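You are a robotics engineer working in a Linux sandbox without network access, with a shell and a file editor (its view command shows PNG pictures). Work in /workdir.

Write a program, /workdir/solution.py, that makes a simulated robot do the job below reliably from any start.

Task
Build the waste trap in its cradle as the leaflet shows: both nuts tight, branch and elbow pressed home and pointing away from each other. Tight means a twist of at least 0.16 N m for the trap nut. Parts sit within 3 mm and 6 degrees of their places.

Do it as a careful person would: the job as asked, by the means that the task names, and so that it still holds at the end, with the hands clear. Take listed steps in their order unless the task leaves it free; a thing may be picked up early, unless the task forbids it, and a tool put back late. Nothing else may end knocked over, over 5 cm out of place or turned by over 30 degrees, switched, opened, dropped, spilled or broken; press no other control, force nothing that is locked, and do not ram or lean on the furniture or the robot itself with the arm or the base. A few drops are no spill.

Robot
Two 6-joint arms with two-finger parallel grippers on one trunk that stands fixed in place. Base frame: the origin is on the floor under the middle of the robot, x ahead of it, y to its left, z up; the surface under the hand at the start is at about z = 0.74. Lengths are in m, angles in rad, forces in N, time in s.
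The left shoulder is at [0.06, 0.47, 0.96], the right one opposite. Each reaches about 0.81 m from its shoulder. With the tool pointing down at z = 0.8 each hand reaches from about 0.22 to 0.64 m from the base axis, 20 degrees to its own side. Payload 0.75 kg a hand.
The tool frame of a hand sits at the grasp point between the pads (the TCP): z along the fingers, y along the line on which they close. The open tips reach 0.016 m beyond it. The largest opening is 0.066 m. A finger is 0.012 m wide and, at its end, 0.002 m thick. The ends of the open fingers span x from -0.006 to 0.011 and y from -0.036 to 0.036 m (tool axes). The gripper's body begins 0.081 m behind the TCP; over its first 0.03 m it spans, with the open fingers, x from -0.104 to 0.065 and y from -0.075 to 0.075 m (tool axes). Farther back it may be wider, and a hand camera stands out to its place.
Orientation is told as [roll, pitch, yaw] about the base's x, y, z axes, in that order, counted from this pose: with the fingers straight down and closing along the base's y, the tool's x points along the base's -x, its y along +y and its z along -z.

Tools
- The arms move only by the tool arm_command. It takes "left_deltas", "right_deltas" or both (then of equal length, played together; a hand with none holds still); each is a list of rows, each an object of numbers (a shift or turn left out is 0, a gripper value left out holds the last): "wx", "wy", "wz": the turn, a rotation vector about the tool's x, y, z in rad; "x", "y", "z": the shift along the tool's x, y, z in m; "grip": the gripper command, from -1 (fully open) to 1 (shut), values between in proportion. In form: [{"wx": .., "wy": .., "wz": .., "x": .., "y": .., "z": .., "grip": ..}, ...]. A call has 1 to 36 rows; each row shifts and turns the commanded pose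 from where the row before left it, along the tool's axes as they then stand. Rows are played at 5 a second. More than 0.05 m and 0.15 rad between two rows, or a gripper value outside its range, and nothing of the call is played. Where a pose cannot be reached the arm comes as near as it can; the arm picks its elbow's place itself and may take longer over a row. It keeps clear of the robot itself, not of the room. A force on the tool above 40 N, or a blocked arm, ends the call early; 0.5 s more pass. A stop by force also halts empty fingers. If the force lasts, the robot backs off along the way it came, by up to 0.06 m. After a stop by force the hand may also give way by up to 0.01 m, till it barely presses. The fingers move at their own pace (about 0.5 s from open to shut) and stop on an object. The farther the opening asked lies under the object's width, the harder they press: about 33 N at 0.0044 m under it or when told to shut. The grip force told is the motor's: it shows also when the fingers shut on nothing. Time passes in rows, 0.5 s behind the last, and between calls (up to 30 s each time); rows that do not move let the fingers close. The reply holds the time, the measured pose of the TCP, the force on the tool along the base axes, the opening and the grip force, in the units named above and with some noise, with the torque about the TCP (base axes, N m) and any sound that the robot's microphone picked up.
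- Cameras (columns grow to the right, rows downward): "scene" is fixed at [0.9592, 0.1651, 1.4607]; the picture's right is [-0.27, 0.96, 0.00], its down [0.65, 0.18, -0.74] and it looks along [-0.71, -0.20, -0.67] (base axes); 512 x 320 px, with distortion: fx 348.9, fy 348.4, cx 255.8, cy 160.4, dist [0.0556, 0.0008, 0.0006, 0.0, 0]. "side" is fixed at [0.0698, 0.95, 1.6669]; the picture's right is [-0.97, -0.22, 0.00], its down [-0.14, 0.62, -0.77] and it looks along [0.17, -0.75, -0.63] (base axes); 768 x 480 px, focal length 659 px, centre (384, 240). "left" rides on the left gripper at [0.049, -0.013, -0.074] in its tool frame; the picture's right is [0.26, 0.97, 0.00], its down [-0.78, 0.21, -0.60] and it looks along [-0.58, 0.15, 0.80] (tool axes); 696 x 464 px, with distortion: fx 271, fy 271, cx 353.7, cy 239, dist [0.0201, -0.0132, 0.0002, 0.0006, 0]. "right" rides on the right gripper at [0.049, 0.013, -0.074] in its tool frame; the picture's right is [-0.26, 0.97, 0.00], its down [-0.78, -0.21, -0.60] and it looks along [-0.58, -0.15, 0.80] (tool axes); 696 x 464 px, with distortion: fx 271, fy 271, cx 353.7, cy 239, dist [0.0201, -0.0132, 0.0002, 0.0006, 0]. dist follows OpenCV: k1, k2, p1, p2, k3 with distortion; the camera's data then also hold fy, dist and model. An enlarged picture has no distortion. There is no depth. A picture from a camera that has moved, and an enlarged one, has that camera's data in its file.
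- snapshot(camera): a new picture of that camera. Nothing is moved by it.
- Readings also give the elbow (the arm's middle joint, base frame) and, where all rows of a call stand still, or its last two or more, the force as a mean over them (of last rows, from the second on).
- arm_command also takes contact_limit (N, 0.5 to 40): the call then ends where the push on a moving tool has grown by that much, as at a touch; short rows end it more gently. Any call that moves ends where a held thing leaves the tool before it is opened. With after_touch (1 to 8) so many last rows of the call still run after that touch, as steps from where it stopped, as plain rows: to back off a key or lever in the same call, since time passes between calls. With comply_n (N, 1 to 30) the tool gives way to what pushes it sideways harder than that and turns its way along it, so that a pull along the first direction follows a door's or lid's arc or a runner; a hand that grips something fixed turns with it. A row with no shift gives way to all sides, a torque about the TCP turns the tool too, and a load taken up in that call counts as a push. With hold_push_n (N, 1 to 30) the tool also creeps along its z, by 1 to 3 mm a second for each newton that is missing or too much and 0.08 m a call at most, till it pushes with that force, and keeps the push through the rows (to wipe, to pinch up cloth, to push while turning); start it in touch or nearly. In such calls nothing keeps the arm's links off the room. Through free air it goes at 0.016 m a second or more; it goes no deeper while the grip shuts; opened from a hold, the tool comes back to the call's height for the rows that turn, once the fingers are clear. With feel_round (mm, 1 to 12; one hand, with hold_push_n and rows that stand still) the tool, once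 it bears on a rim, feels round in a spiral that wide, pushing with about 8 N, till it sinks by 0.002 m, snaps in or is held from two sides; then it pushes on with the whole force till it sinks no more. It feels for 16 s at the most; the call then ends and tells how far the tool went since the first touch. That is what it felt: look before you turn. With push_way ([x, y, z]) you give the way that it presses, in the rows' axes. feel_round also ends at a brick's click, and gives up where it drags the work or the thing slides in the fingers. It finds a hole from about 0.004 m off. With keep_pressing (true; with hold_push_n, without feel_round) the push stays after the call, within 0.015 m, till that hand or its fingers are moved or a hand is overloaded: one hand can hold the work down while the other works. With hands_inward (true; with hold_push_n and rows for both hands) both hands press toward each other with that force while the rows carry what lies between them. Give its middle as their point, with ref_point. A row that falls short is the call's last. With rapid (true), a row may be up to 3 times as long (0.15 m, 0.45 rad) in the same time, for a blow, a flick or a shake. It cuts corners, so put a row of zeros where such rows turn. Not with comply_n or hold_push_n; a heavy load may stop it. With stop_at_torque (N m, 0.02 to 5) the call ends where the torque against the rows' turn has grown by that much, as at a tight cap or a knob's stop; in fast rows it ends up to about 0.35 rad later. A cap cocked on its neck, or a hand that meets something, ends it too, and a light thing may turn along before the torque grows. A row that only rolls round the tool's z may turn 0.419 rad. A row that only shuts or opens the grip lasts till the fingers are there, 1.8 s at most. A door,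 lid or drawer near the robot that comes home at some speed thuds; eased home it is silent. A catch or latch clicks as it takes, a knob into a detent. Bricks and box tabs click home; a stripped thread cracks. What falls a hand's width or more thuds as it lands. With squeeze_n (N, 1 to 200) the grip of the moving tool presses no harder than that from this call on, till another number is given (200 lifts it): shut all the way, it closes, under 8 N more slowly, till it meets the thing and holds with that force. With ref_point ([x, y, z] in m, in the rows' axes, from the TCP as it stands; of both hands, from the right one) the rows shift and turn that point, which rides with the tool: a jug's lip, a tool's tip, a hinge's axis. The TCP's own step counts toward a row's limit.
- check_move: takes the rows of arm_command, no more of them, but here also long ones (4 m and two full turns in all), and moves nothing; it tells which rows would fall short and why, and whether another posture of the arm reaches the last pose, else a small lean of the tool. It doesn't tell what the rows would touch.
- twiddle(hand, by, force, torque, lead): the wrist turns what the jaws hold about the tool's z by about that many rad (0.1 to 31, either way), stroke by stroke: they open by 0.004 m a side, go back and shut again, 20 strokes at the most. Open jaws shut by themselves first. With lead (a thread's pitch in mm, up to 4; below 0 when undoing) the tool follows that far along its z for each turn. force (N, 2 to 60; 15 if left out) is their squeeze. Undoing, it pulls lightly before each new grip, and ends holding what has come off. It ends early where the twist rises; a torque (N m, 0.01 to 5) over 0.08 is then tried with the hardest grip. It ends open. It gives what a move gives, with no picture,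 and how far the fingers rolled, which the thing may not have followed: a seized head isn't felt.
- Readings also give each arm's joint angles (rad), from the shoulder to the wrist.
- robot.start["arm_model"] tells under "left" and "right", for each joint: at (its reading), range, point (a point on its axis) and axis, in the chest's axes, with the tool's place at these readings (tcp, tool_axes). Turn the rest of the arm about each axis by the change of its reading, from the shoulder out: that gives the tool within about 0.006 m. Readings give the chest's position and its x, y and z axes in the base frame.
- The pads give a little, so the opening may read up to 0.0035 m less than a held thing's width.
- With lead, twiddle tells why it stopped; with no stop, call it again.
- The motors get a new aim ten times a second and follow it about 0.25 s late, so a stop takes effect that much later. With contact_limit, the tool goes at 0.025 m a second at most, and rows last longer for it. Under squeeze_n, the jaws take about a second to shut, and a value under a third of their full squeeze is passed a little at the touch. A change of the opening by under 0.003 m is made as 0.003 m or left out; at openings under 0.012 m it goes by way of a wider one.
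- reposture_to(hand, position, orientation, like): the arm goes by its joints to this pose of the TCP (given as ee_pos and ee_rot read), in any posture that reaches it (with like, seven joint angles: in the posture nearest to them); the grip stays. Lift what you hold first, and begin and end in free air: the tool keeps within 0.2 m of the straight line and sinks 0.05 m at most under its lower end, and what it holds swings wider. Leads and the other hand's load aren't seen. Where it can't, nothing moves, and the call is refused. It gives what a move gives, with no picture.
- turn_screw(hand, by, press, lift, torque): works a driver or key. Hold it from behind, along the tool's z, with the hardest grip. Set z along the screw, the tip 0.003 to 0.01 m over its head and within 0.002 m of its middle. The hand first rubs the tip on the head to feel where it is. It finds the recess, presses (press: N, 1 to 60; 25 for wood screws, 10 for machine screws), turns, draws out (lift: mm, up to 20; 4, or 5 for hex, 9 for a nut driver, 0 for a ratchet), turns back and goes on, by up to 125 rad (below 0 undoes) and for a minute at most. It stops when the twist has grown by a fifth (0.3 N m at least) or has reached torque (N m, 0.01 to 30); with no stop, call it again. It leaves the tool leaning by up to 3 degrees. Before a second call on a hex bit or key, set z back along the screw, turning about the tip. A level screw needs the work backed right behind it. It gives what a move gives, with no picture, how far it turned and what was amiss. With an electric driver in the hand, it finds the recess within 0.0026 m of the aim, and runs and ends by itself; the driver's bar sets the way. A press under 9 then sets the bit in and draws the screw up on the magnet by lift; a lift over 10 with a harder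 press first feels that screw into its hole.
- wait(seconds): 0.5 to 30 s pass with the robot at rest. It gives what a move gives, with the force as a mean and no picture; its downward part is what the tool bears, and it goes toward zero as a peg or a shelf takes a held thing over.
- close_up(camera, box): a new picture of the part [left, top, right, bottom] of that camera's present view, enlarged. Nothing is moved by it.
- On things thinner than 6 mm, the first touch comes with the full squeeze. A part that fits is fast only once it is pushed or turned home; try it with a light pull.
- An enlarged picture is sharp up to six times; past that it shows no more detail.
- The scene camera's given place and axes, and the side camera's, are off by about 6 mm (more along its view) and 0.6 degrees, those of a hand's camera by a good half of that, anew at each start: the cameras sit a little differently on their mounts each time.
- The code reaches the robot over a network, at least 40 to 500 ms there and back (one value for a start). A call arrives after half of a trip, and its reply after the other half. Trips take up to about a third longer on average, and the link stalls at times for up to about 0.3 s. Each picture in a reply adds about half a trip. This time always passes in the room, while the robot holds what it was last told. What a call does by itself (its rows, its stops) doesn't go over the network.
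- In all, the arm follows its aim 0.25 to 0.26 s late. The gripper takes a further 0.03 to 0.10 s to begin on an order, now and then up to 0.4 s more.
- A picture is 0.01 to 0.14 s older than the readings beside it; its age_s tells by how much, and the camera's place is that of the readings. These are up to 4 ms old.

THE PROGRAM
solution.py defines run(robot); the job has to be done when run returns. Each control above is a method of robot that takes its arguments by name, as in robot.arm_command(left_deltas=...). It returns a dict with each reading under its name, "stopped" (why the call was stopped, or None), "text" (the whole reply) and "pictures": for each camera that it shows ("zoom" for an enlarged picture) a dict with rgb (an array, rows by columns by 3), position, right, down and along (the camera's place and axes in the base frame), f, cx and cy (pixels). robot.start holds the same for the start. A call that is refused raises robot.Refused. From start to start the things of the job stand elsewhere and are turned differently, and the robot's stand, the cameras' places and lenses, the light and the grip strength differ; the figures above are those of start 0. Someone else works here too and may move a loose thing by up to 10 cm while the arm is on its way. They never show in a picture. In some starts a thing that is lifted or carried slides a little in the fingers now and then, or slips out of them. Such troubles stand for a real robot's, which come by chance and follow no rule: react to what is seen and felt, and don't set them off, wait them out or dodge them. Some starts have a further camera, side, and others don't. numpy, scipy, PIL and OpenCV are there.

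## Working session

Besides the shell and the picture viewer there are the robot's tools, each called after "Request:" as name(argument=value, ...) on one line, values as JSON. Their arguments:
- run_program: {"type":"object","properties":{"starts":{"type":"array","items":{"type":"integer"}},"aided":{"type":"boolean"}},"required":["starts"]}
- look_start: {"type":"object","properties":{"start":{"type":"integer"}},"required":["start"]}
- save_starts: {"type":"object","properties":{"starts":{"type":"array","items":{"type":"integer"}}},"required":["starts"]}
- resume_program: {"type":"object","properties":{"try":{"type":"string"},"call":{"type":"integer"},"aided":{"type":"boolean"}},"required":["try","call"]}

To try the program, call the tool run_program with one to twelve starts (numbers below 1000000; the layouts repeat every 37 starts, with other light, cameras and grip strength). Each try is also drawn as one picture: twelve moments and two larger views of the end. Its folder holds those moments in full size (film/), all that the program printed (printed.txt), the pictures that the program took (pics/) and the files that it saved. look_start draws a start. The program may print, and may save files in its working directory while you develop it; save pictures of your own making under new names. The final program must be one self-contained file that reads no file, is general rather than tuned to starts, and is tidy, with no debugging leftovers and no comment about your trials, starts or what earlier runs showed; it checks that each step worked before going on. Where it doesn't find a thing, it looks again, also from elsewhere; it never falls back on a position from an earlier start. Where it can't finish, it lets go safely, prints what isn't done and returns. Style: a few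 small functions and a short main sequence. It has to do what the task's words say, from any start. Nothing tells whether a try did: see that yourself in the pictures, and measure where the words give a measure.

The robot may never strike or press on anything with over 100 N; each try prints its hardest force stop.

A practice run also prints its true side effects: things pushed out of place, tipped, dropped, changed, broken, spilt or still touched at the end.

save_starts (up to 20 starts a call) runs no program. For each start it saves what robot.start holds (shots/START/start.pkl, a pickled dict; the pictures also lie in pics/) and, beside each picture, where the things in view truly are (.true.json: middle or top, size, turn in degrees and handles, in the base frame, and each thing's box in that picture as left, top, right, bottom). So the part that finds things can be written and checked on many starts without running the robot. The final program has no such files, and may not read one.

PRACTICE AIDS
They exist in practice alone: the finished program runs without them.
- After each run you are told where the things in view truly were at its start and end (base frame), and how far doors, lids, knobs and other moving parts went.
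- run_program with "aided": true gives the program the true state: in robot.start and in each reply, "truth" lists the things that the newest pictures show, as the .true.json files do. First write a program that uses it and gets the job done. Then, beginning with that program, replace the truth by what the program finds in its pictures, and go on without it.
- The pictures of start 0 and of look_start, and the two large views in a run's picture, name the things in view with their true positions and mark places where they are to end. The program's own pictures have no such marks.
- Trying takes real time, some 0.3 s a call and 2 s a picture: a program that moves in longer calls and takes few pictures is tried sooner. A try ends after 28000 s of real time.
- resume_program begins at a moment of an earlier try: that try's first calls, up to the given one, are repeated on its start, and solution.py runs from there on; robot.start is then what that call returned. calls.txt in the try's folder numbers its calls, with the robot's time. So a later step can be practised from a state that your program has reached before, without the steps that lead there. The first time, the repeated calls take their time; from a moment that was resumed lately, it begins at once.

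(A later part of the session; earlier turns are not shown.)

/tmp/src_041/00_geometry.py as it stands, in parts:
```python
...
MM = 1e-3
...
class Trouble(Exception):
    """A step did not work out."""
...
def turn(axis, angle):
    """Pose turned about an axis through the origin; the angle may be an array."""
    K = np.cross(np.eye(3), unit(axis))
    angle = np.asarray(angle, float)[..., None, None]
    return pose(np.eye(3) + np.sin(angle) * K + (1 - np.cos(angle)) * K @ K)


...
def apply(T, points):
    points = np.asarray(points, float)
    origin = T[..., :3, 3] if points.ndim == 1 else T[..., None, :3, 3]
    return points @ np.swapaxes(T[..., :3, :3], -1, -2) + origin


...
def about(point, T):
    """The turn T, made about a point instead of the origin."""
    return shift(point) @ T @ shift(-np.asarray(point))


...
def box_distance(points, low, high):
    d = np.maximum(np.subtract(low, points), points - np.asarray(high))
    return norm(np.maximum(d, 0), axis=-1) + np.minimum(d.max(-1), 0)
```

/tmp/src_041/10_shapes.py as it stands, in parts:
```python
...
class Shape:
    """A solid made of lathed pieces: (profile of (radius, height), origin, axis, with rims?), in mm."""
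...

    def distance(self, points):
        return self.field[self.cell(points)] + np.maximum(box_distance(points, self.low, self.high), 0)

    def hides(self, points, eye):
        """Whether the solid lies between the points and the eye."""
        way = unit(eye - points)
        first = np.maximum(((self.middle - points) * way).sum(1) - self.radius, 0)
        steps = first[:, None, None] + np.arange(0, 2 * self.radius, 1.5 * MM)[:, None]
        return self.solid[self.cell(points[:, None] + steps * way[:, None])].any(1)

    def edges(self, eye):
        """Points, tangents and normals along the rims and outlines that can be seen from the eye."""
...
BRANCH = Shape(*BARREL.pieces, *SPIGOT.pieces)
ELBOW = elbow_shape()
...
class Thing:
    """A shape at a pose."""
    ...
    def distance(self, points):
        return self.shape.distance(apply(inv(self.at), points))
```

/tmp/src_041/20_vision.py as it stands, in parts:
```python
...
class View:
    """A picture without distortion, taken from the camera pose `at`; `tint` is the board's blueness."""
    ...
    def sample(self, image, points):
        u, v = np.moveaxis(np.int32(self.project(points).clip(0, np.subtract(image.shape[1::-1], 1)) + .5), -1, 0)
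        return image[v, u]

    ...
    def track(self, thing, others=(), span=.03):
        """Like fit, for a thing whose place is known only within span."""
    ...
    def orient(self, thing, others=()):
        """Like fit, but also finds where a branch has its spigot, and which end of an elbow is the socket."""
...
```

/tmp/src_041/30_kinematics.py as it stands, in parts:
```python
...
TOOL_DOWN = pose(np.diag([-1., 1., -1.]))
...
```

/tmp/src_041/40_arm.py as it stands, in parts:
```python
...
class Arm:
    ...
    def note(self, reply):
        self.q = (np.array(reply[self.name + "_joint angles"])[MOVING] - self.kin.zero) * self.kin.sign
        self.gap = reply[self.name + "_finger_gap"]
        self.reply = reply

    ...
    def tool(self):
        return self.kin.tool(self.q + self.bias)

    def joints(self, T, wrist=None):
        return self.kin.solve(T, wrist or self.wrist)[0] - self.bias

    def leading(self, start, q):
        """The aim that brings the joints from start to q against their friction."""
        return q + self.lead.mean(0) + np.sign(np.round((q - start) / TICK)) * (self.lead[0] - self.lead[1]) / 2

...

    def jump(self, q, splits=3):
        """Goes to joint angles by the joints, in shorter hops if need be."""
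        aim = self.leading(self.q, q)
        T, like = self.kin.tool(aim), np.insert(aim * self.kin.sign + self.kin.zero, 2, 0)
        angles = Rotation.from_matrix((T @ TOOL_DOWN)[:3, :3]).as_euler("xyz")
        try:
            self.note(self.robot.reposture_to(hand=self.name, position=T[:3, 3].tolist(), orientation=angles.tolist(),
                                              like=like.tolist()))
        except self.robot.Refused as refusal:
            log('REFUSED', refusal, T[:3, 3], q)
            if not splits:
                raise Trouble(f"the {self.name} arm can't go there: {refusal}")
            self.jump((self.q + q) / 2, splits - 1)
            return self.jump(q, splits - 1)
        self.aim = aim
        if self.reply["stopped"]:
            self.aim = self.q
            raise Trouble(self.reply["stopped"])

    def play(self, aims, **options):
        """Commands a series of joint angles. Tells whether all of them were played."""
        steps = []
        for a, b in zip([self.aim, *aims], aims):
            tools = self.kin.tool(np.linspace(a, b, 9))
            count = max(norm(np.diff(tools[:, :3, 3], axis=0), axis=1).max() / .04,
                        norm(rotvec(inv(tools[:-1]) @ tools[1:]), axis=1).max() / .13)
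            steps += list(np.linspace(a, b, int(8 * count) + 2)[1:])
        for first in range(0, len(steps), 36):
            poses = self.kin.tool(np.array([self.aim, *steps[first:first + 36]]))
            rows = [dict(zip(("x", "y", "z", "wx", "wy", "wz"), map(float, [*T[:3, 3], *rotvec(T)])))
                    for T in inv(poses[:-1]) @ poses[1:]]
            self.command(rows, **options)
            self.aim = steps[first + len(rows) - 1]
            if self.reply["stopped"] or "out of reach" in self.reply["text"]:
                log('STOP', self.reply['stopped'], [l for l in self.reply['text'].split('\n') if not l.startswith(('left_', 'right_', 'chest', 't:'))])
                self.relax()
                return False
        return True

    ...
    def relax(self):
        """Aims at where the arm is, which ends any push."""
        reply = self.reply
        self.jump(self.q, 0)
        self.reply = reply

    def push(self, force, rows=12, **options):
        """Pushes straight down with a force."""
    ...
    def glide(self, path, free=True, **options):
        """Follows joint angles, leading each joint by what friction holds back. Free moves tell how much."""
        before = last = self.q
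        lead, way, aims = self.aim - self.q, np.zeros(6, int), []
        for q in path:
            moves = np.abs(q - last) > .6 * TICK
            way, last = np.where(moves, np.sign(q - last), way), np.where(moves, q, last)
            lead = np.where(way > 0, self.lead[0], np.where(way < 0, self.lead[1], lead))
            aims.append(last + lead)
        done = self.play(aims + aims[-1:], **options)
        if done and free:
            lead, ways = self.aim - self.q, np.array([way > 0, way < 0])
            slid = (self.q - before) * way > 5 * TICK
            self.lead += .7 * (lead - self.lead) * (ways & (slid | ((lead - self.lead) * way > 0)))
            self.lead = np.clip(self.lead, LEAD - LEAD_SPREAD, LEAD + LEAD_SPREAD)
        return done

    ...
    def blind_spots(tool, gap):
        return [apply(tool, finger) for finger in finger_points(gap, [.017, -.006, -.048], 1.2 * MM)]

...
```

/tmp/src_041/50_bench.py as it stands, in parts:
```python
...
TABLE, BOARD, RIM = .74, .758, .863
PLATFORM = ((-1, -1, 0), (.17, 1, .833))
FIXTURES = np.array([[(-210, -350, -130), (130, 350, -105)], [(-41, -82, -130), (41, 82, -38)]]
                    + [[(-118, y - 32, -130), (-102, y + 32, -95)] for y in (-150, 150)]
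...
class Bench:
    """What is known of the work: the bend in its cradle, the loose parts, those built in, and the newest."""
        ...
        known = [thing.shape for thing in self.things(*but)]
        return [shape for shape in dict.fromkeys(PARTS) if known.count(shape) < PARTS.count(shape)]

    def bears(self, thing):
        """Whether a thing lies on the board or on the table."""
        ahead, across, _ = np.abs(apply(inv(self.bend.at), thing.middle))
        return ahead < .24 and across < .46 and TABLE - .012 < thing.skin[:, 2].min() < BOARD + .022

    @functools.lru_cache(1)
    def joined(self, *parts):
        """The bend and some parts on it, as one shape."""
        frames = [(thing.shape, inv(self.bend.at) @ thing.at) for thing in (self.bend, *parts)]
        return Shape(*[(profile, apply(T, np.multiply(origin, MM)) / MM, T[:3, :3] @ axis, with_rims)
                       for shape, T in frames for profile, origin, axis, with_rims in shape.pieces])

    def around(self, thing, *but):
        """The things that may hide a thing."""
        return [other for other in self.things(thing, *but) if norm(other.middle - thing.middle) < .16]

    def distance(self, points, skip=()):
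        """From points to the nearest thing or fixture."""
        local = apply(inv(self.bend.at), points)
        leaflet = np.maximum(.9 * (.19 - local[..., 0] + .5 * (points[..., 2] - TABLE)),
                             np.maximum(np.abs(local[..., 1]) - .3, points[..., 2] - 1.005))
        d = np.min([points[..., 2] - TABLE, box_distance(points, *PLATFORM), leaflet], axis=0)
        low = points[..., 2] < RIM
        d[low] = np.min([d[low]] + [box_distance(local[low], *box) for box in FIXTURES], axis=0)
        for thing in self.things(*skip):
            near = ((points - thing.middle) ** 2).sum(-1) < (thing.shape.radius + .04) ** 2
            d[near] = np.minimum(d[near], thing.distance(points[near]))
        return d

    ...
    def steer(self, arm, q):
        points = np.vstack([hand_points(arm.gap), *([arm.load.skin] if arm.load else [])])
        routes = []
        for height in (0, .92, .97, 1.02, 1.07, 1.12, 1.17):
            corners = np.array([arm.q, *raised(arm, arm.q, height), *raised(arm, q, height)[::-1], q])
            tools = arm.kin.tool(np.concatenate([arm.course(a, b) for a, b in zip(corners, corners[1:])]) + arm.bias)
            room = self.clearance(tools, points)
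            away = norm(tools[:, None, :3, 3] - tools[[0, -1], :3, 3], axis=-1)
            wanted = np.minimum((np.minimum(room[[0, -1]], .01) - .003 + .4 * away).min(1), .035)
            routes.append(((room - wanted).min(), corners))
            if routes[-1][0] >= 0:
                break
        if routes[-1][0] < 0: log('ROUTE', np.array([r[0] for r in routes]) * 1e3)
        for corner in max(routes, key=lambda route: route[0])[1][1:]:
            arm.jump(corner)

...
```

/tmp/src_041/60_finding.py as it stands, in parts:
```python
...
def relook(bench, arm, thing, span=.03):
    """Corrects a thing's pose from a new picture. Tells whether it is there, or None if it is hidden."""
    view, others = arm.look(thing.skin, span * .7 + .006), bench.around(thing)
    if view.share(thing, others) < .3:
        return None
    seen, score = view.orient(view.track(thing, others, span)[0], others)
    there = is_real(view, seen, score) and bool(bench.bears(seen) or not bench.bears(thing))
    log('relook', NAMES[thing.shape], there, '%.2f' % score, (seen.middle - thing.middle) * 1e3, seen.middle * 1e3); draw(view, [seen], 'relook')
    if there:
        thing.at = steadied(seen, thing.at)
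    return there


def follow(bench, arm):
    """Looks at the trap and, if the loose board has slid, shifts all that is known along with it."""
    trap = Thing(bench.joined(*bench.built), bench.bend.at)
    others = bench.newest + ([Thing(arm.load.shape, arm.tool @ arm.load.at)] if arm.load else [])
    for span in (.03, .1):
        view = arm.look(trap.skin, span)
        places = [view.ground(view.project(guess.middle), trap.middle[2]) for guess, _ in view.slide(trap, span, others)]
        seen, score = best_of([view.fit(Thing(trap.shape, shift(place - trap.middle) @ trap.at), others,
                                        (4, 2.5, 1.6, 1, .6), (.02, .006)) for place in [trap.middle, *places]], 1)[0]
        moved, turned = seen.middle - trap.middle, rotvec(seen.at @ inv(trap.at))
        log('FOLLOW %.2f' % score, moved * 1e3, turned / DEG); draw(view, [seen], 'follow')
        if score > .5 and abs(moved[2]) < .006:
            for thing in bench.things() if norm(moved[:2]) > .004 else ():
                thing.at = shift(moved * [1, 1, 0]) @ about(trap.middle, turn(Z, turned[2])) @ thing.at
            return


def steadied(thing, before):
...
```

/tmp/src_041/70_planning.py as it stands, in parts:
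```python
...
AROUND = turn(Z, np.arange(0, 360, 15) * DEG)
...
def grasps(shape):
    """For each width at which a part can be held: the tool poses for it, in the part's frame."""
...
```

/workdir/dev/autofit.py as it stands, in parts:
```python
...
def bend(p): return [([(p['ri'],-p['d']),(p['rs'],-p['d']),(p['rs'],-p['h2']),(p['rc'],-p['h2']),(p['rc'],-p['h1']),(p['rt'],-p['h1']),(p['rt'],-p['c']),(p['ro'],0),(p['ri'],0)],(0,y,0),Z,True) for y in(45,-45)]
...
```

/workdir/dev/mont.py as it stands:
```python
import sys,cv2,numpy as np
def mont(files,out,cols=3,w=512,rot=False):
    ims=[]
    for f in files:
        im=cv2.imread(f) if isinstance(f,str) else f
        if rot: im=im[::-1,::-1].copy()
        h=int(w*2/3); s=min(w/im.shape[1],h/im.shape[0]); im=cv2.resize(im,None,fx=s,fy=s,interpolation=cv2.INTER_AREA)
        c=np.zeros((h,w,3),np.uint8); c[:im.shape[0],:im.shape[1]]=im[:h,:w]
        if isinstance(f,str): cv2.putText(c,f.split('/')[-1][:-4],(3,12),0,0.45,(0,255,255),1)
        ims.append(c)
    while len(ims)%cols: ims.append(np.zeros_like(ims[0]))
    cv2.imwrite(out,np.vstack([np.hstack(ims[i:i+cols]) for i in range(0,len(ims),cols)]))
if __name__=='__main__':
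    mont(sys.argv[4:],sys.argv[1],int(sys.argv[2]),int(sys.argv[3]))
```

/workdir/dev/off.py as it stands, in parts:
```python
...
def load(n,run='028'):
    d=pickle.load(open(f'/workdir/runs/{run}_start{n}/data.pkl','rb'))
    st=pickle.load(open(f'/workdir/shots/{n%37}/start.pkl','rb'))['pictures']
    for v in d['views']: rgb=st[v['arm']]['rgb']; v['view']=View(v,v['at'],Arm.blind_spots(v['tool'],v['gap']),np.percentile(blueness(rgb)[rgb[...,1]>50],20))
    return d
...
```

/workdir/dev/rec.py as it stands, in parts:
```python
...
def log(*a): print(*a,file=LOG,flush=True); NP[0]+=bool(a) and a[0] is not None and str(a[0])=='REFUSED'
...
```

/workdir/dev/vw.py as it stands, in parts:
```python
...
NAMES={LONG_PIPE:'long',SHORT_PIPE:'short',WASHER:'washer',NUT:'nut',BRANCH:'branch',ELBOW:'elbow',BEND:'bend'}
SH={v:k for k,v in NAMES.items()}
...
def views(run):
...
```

```bash
cd /workdir
python3 - <<'EOF'
import re
def sub(path, old, new, count=1):
    s=open(path).read(); assert s.count(old)>=1, (path, old)
    if count==1: assert s.count(old)==1, (path, old, s.count(old))
    open(path,'w').write(s.replace(old,new))
A='src/40_arm.py'
s=open(A).read()
a=s.index('    def jump(self'); b=s.index('    def play(self')
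s=s[:a]+'''    def reposture(self, aim):
        """Tells whether the robot takes the arm to an aim by its joints."""
        T, like = self.kin.tool(aim), np.insert(aim * self.kin.sign + self.kin.zero, 2, 0)
        angles = Rotation.from_matrix((T @ TOOL_DOWN)[:3, :3]).as_euler("xyz")
        try:
            self.note(self.robot.reposture_to(hand=self.name, position=T[:3, 3].tolist(), orientation=angles.tolist(),
                                              like=like.tolist()))
        except self.robot.Refused as refusal:
            log('REFUSED', refusal, self.q, aim)
            return False
        self.aim = self.q if self.reply["stopped"] else aim
        return True

    def jump(self, q):
        """Goes to joint angles by the joints."""
        aim = self.leading(self.q, q)
        if not (self.reposture(aim) or self.play([aim])) or self.reply["stopped"]:
            log('JUMP', self.q, q, self.reply["stopped"])
            raise Trouble(f"the {self.name} arm is stopped on its way")

'''+s[b:]
s=s.replace('''        reply = self.reply
        self.jump(self.q, 0)
        self.reply = reply
''','''        reply = self.reply
        if not self.reposture(self.leading(self.q, self.q)):
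            self.aim = self.q
        self.reply = reply
''')
s=s.replace('''        for q in path:
            moves''','''        for q in np.unwrap([self.q, *path], axis=0)[1:]:
            moves''')
open(A,'w').write(s)

B='src/50_bench.py'
sub(B,'''PLATFORM = ((-1, -1, 0), (.17, 1, .833))
''','''PLATFORM, SHOULDER = ((-1, -1, 0), (.17, 1, .833)), ((-1, .39, 0), (.14, .55, 1))
''')
sub(B,'''        d = np.min([points[..., 2] - TABLE, box_distance(points, *PLATFORM), leaflet], axis=0)
''','''        robot = np.minimum(box_distance(points, *PLATFORM), box_distance(np.abs(points), *SHOULDER))
        d = np.min([points[..., 2] - TABLE, robot, leaflet], axis=0)
''')
sub(B,'''    @functools.lru_cache(1)
    def joined(self, *parts):
        """The bend and some parts on it, as one shape."""
        frames = [(thing.shape, inv(self.bend.at) @ thing.at) for thing in (self.bend, *parts)]
        return Shape(*[(profile, apply(T, np.multiply(origin, MM)) / MM, T[:3, :3] @ axis, with_rims)
                       for shape, T in frames for profile, origin, axis, with_rims in shape.pieces])

''','')
sub(B,'''            routes.append(((room - wanted).min(), corners))
''','''            routes.append(((room - wanted).min(), corners, room))
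''')
sub(B,'''        if routes[-1][0] < 0: log('ROUTE', np.array([r[0] for r in routes]) * 1e3)
''','''        if routes[-1][0] < -.004: r = max(routes, key=lambda route: route[0]); log('ROUTE', np.array([r[0] for r in routes]) * 1e3, 'room', np.array([r[2][0], r[2].min(), r[2][-1]]) * 1e3, r[2].argmin(), len(r[2]))
''')
sub('src/10_shapes.py','''    def distance(self, points):
        return self.shape.distance(apply(inv(self.at), points))
''','''    def distance(self, points):
        return self.shape.distance(apply(inv(self.at), points))


@functools.lru_cache(4)
def joined(first, *others):
    """The shape of a thing together with others that are fixed to it."""
    frames = [(thing.shape, inv(first.at) @ thing.at) for thing in (first, *others)]
    return Shape(*[(profile, apply(T, np.multiply(origin, MM)) / MM, T[:3, :3] @ axis, with_rims)
                   for shape, T in frames for profile, origin, axis, with_rims in shape.pieces])
''')

F='src/60_finding.py'
sub(F,'''    seen, score = view.orient(view.track(thing, others, span)[0], others)
    there =''','''    seen, score = view.track(thing, others, span)
    if span > .025 and bench.bears(thing):
        seen, score = view.orient(seen, others)
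    there =''')
sub(F,'''    """Looks at the trap and, if the loose board has slid, shifts all that is known along with it."""
    trap = Thing(bench.joined(*bench.built), bench.bend.at)''','''    """Tells whether the trap is seen. If the loose board has slid, all that is known is shifted along with it."""
    trap = Thing(joined(bench.bend, *bench.built), bench.bend.at)''')
sub(F,'''about(trap.middle, turn(Z, turned[2])) @ thing.at
            return
''','''about(trap.middle, turn(Z, turned[2])) @ thing.at
            return True
    return False
''')
EOF
grep -n "follow\|let_go" src/*.py
```

```text
src/60_finding.py:99:def follow(bench, arm):
src/60_finding.py:109:        log('FOLLOW %.2f' % score, moved * 1e3, turned / DEG); draw(view, [seen], 'follow')
src/80_handling.py:62:def let_go(arm):
src/80_handling.py:166:    let_go(arm)
src/80_handling.py:178:                let_go(arm)
src/80_handling.py:204:    follow(bench, arm)
src/80_handling.py:207:    let_go(arm)
src/80_handling.py:224:        follow(bench, arm)
src/80_handling.py:262:    let_go(grasp.arm)
src/80_handling.py:278:    let_go(arm)
src/80_handling.py:308:            let_go(arm)
src/80_handling.py:335:        let_go(arm)
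src/80_handling.py:355:        let_go(arm)
src/80_handling.py:364:        let_go(arm)
```

```bash
cd /workdir && cat > dev/t_blind.py <<'EOF'
from vw import *
class R: pass
r=R(); r.start=pickle.load(open('/workdir/shots/0/start.pkl','rb')); b=Bench(r)
STEM=apply(AROUND[::2,None],[[.02,0,-.006],[.02,0,-.018]]).reshape(-1,3)
def vis(arm,shape,g,w):
    view=View(arm.lens,g@arm.mount,arm.blind_spots(g,w))
    return ((view.sample(view.free,STEM)>0)&~shape.hides(STEM,view.eye)).mean()
for s,n,a in((1,647,0),(1,826,1),(1,927,1),(4,567,0),(4,743,0),(7,583,0),(7,732,1),(15,781,1),(23,778,0),(30,873,0)):
    V=views('041_start%d'%s); rec=V.recs[n]; arm=b.arms[a]; tool=rec['at']@inv(arm.mount); name,W=rec['things'][0]
    print(s,n,name,'%.2f'%vis(arm,SH[name],inv(W)@tool,.047))
for sh in(BRANCH,ELBOW):
    for w,P in grasps(sh):
        v=np.array([vis(b.arms[0],sh,g,w) for g in P]); print(NAMES[sh],w,len(P),np.histogram(v,[0,.1,.2,.3,.4,.5,.7,1.01])[0])
EOF
python3 dev/t_blind.py
```

```text
1 647 branch 1.00
1 826 elbow 0.12
1 927 elbow 0.12
4 567 branch 0.50
4 743 elbow 0.67
7 583 branch 0.58
7 732 elbow 0.96
15 781 elbow 0.83
23 778 branch 0.25
30 873 branch 0.58
branch 0.05 918 [ 58  44  38  34  50  50 644]
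branch 0.046 244 [ 18  14  12  17  11  48 124]
branch 0.052000000000000005 660 [138 119 117 114  70  56  46]
elbow 0.05 645 [ 56  19  19  20  25  32 474]
elbow 0.048 630 [294  61  44  41  45  75  70]
elbow 0.045 44 [17  4  2  3  2  5 11]
elbow 0.045 51 [21  5  2  5  2  3 13]
```

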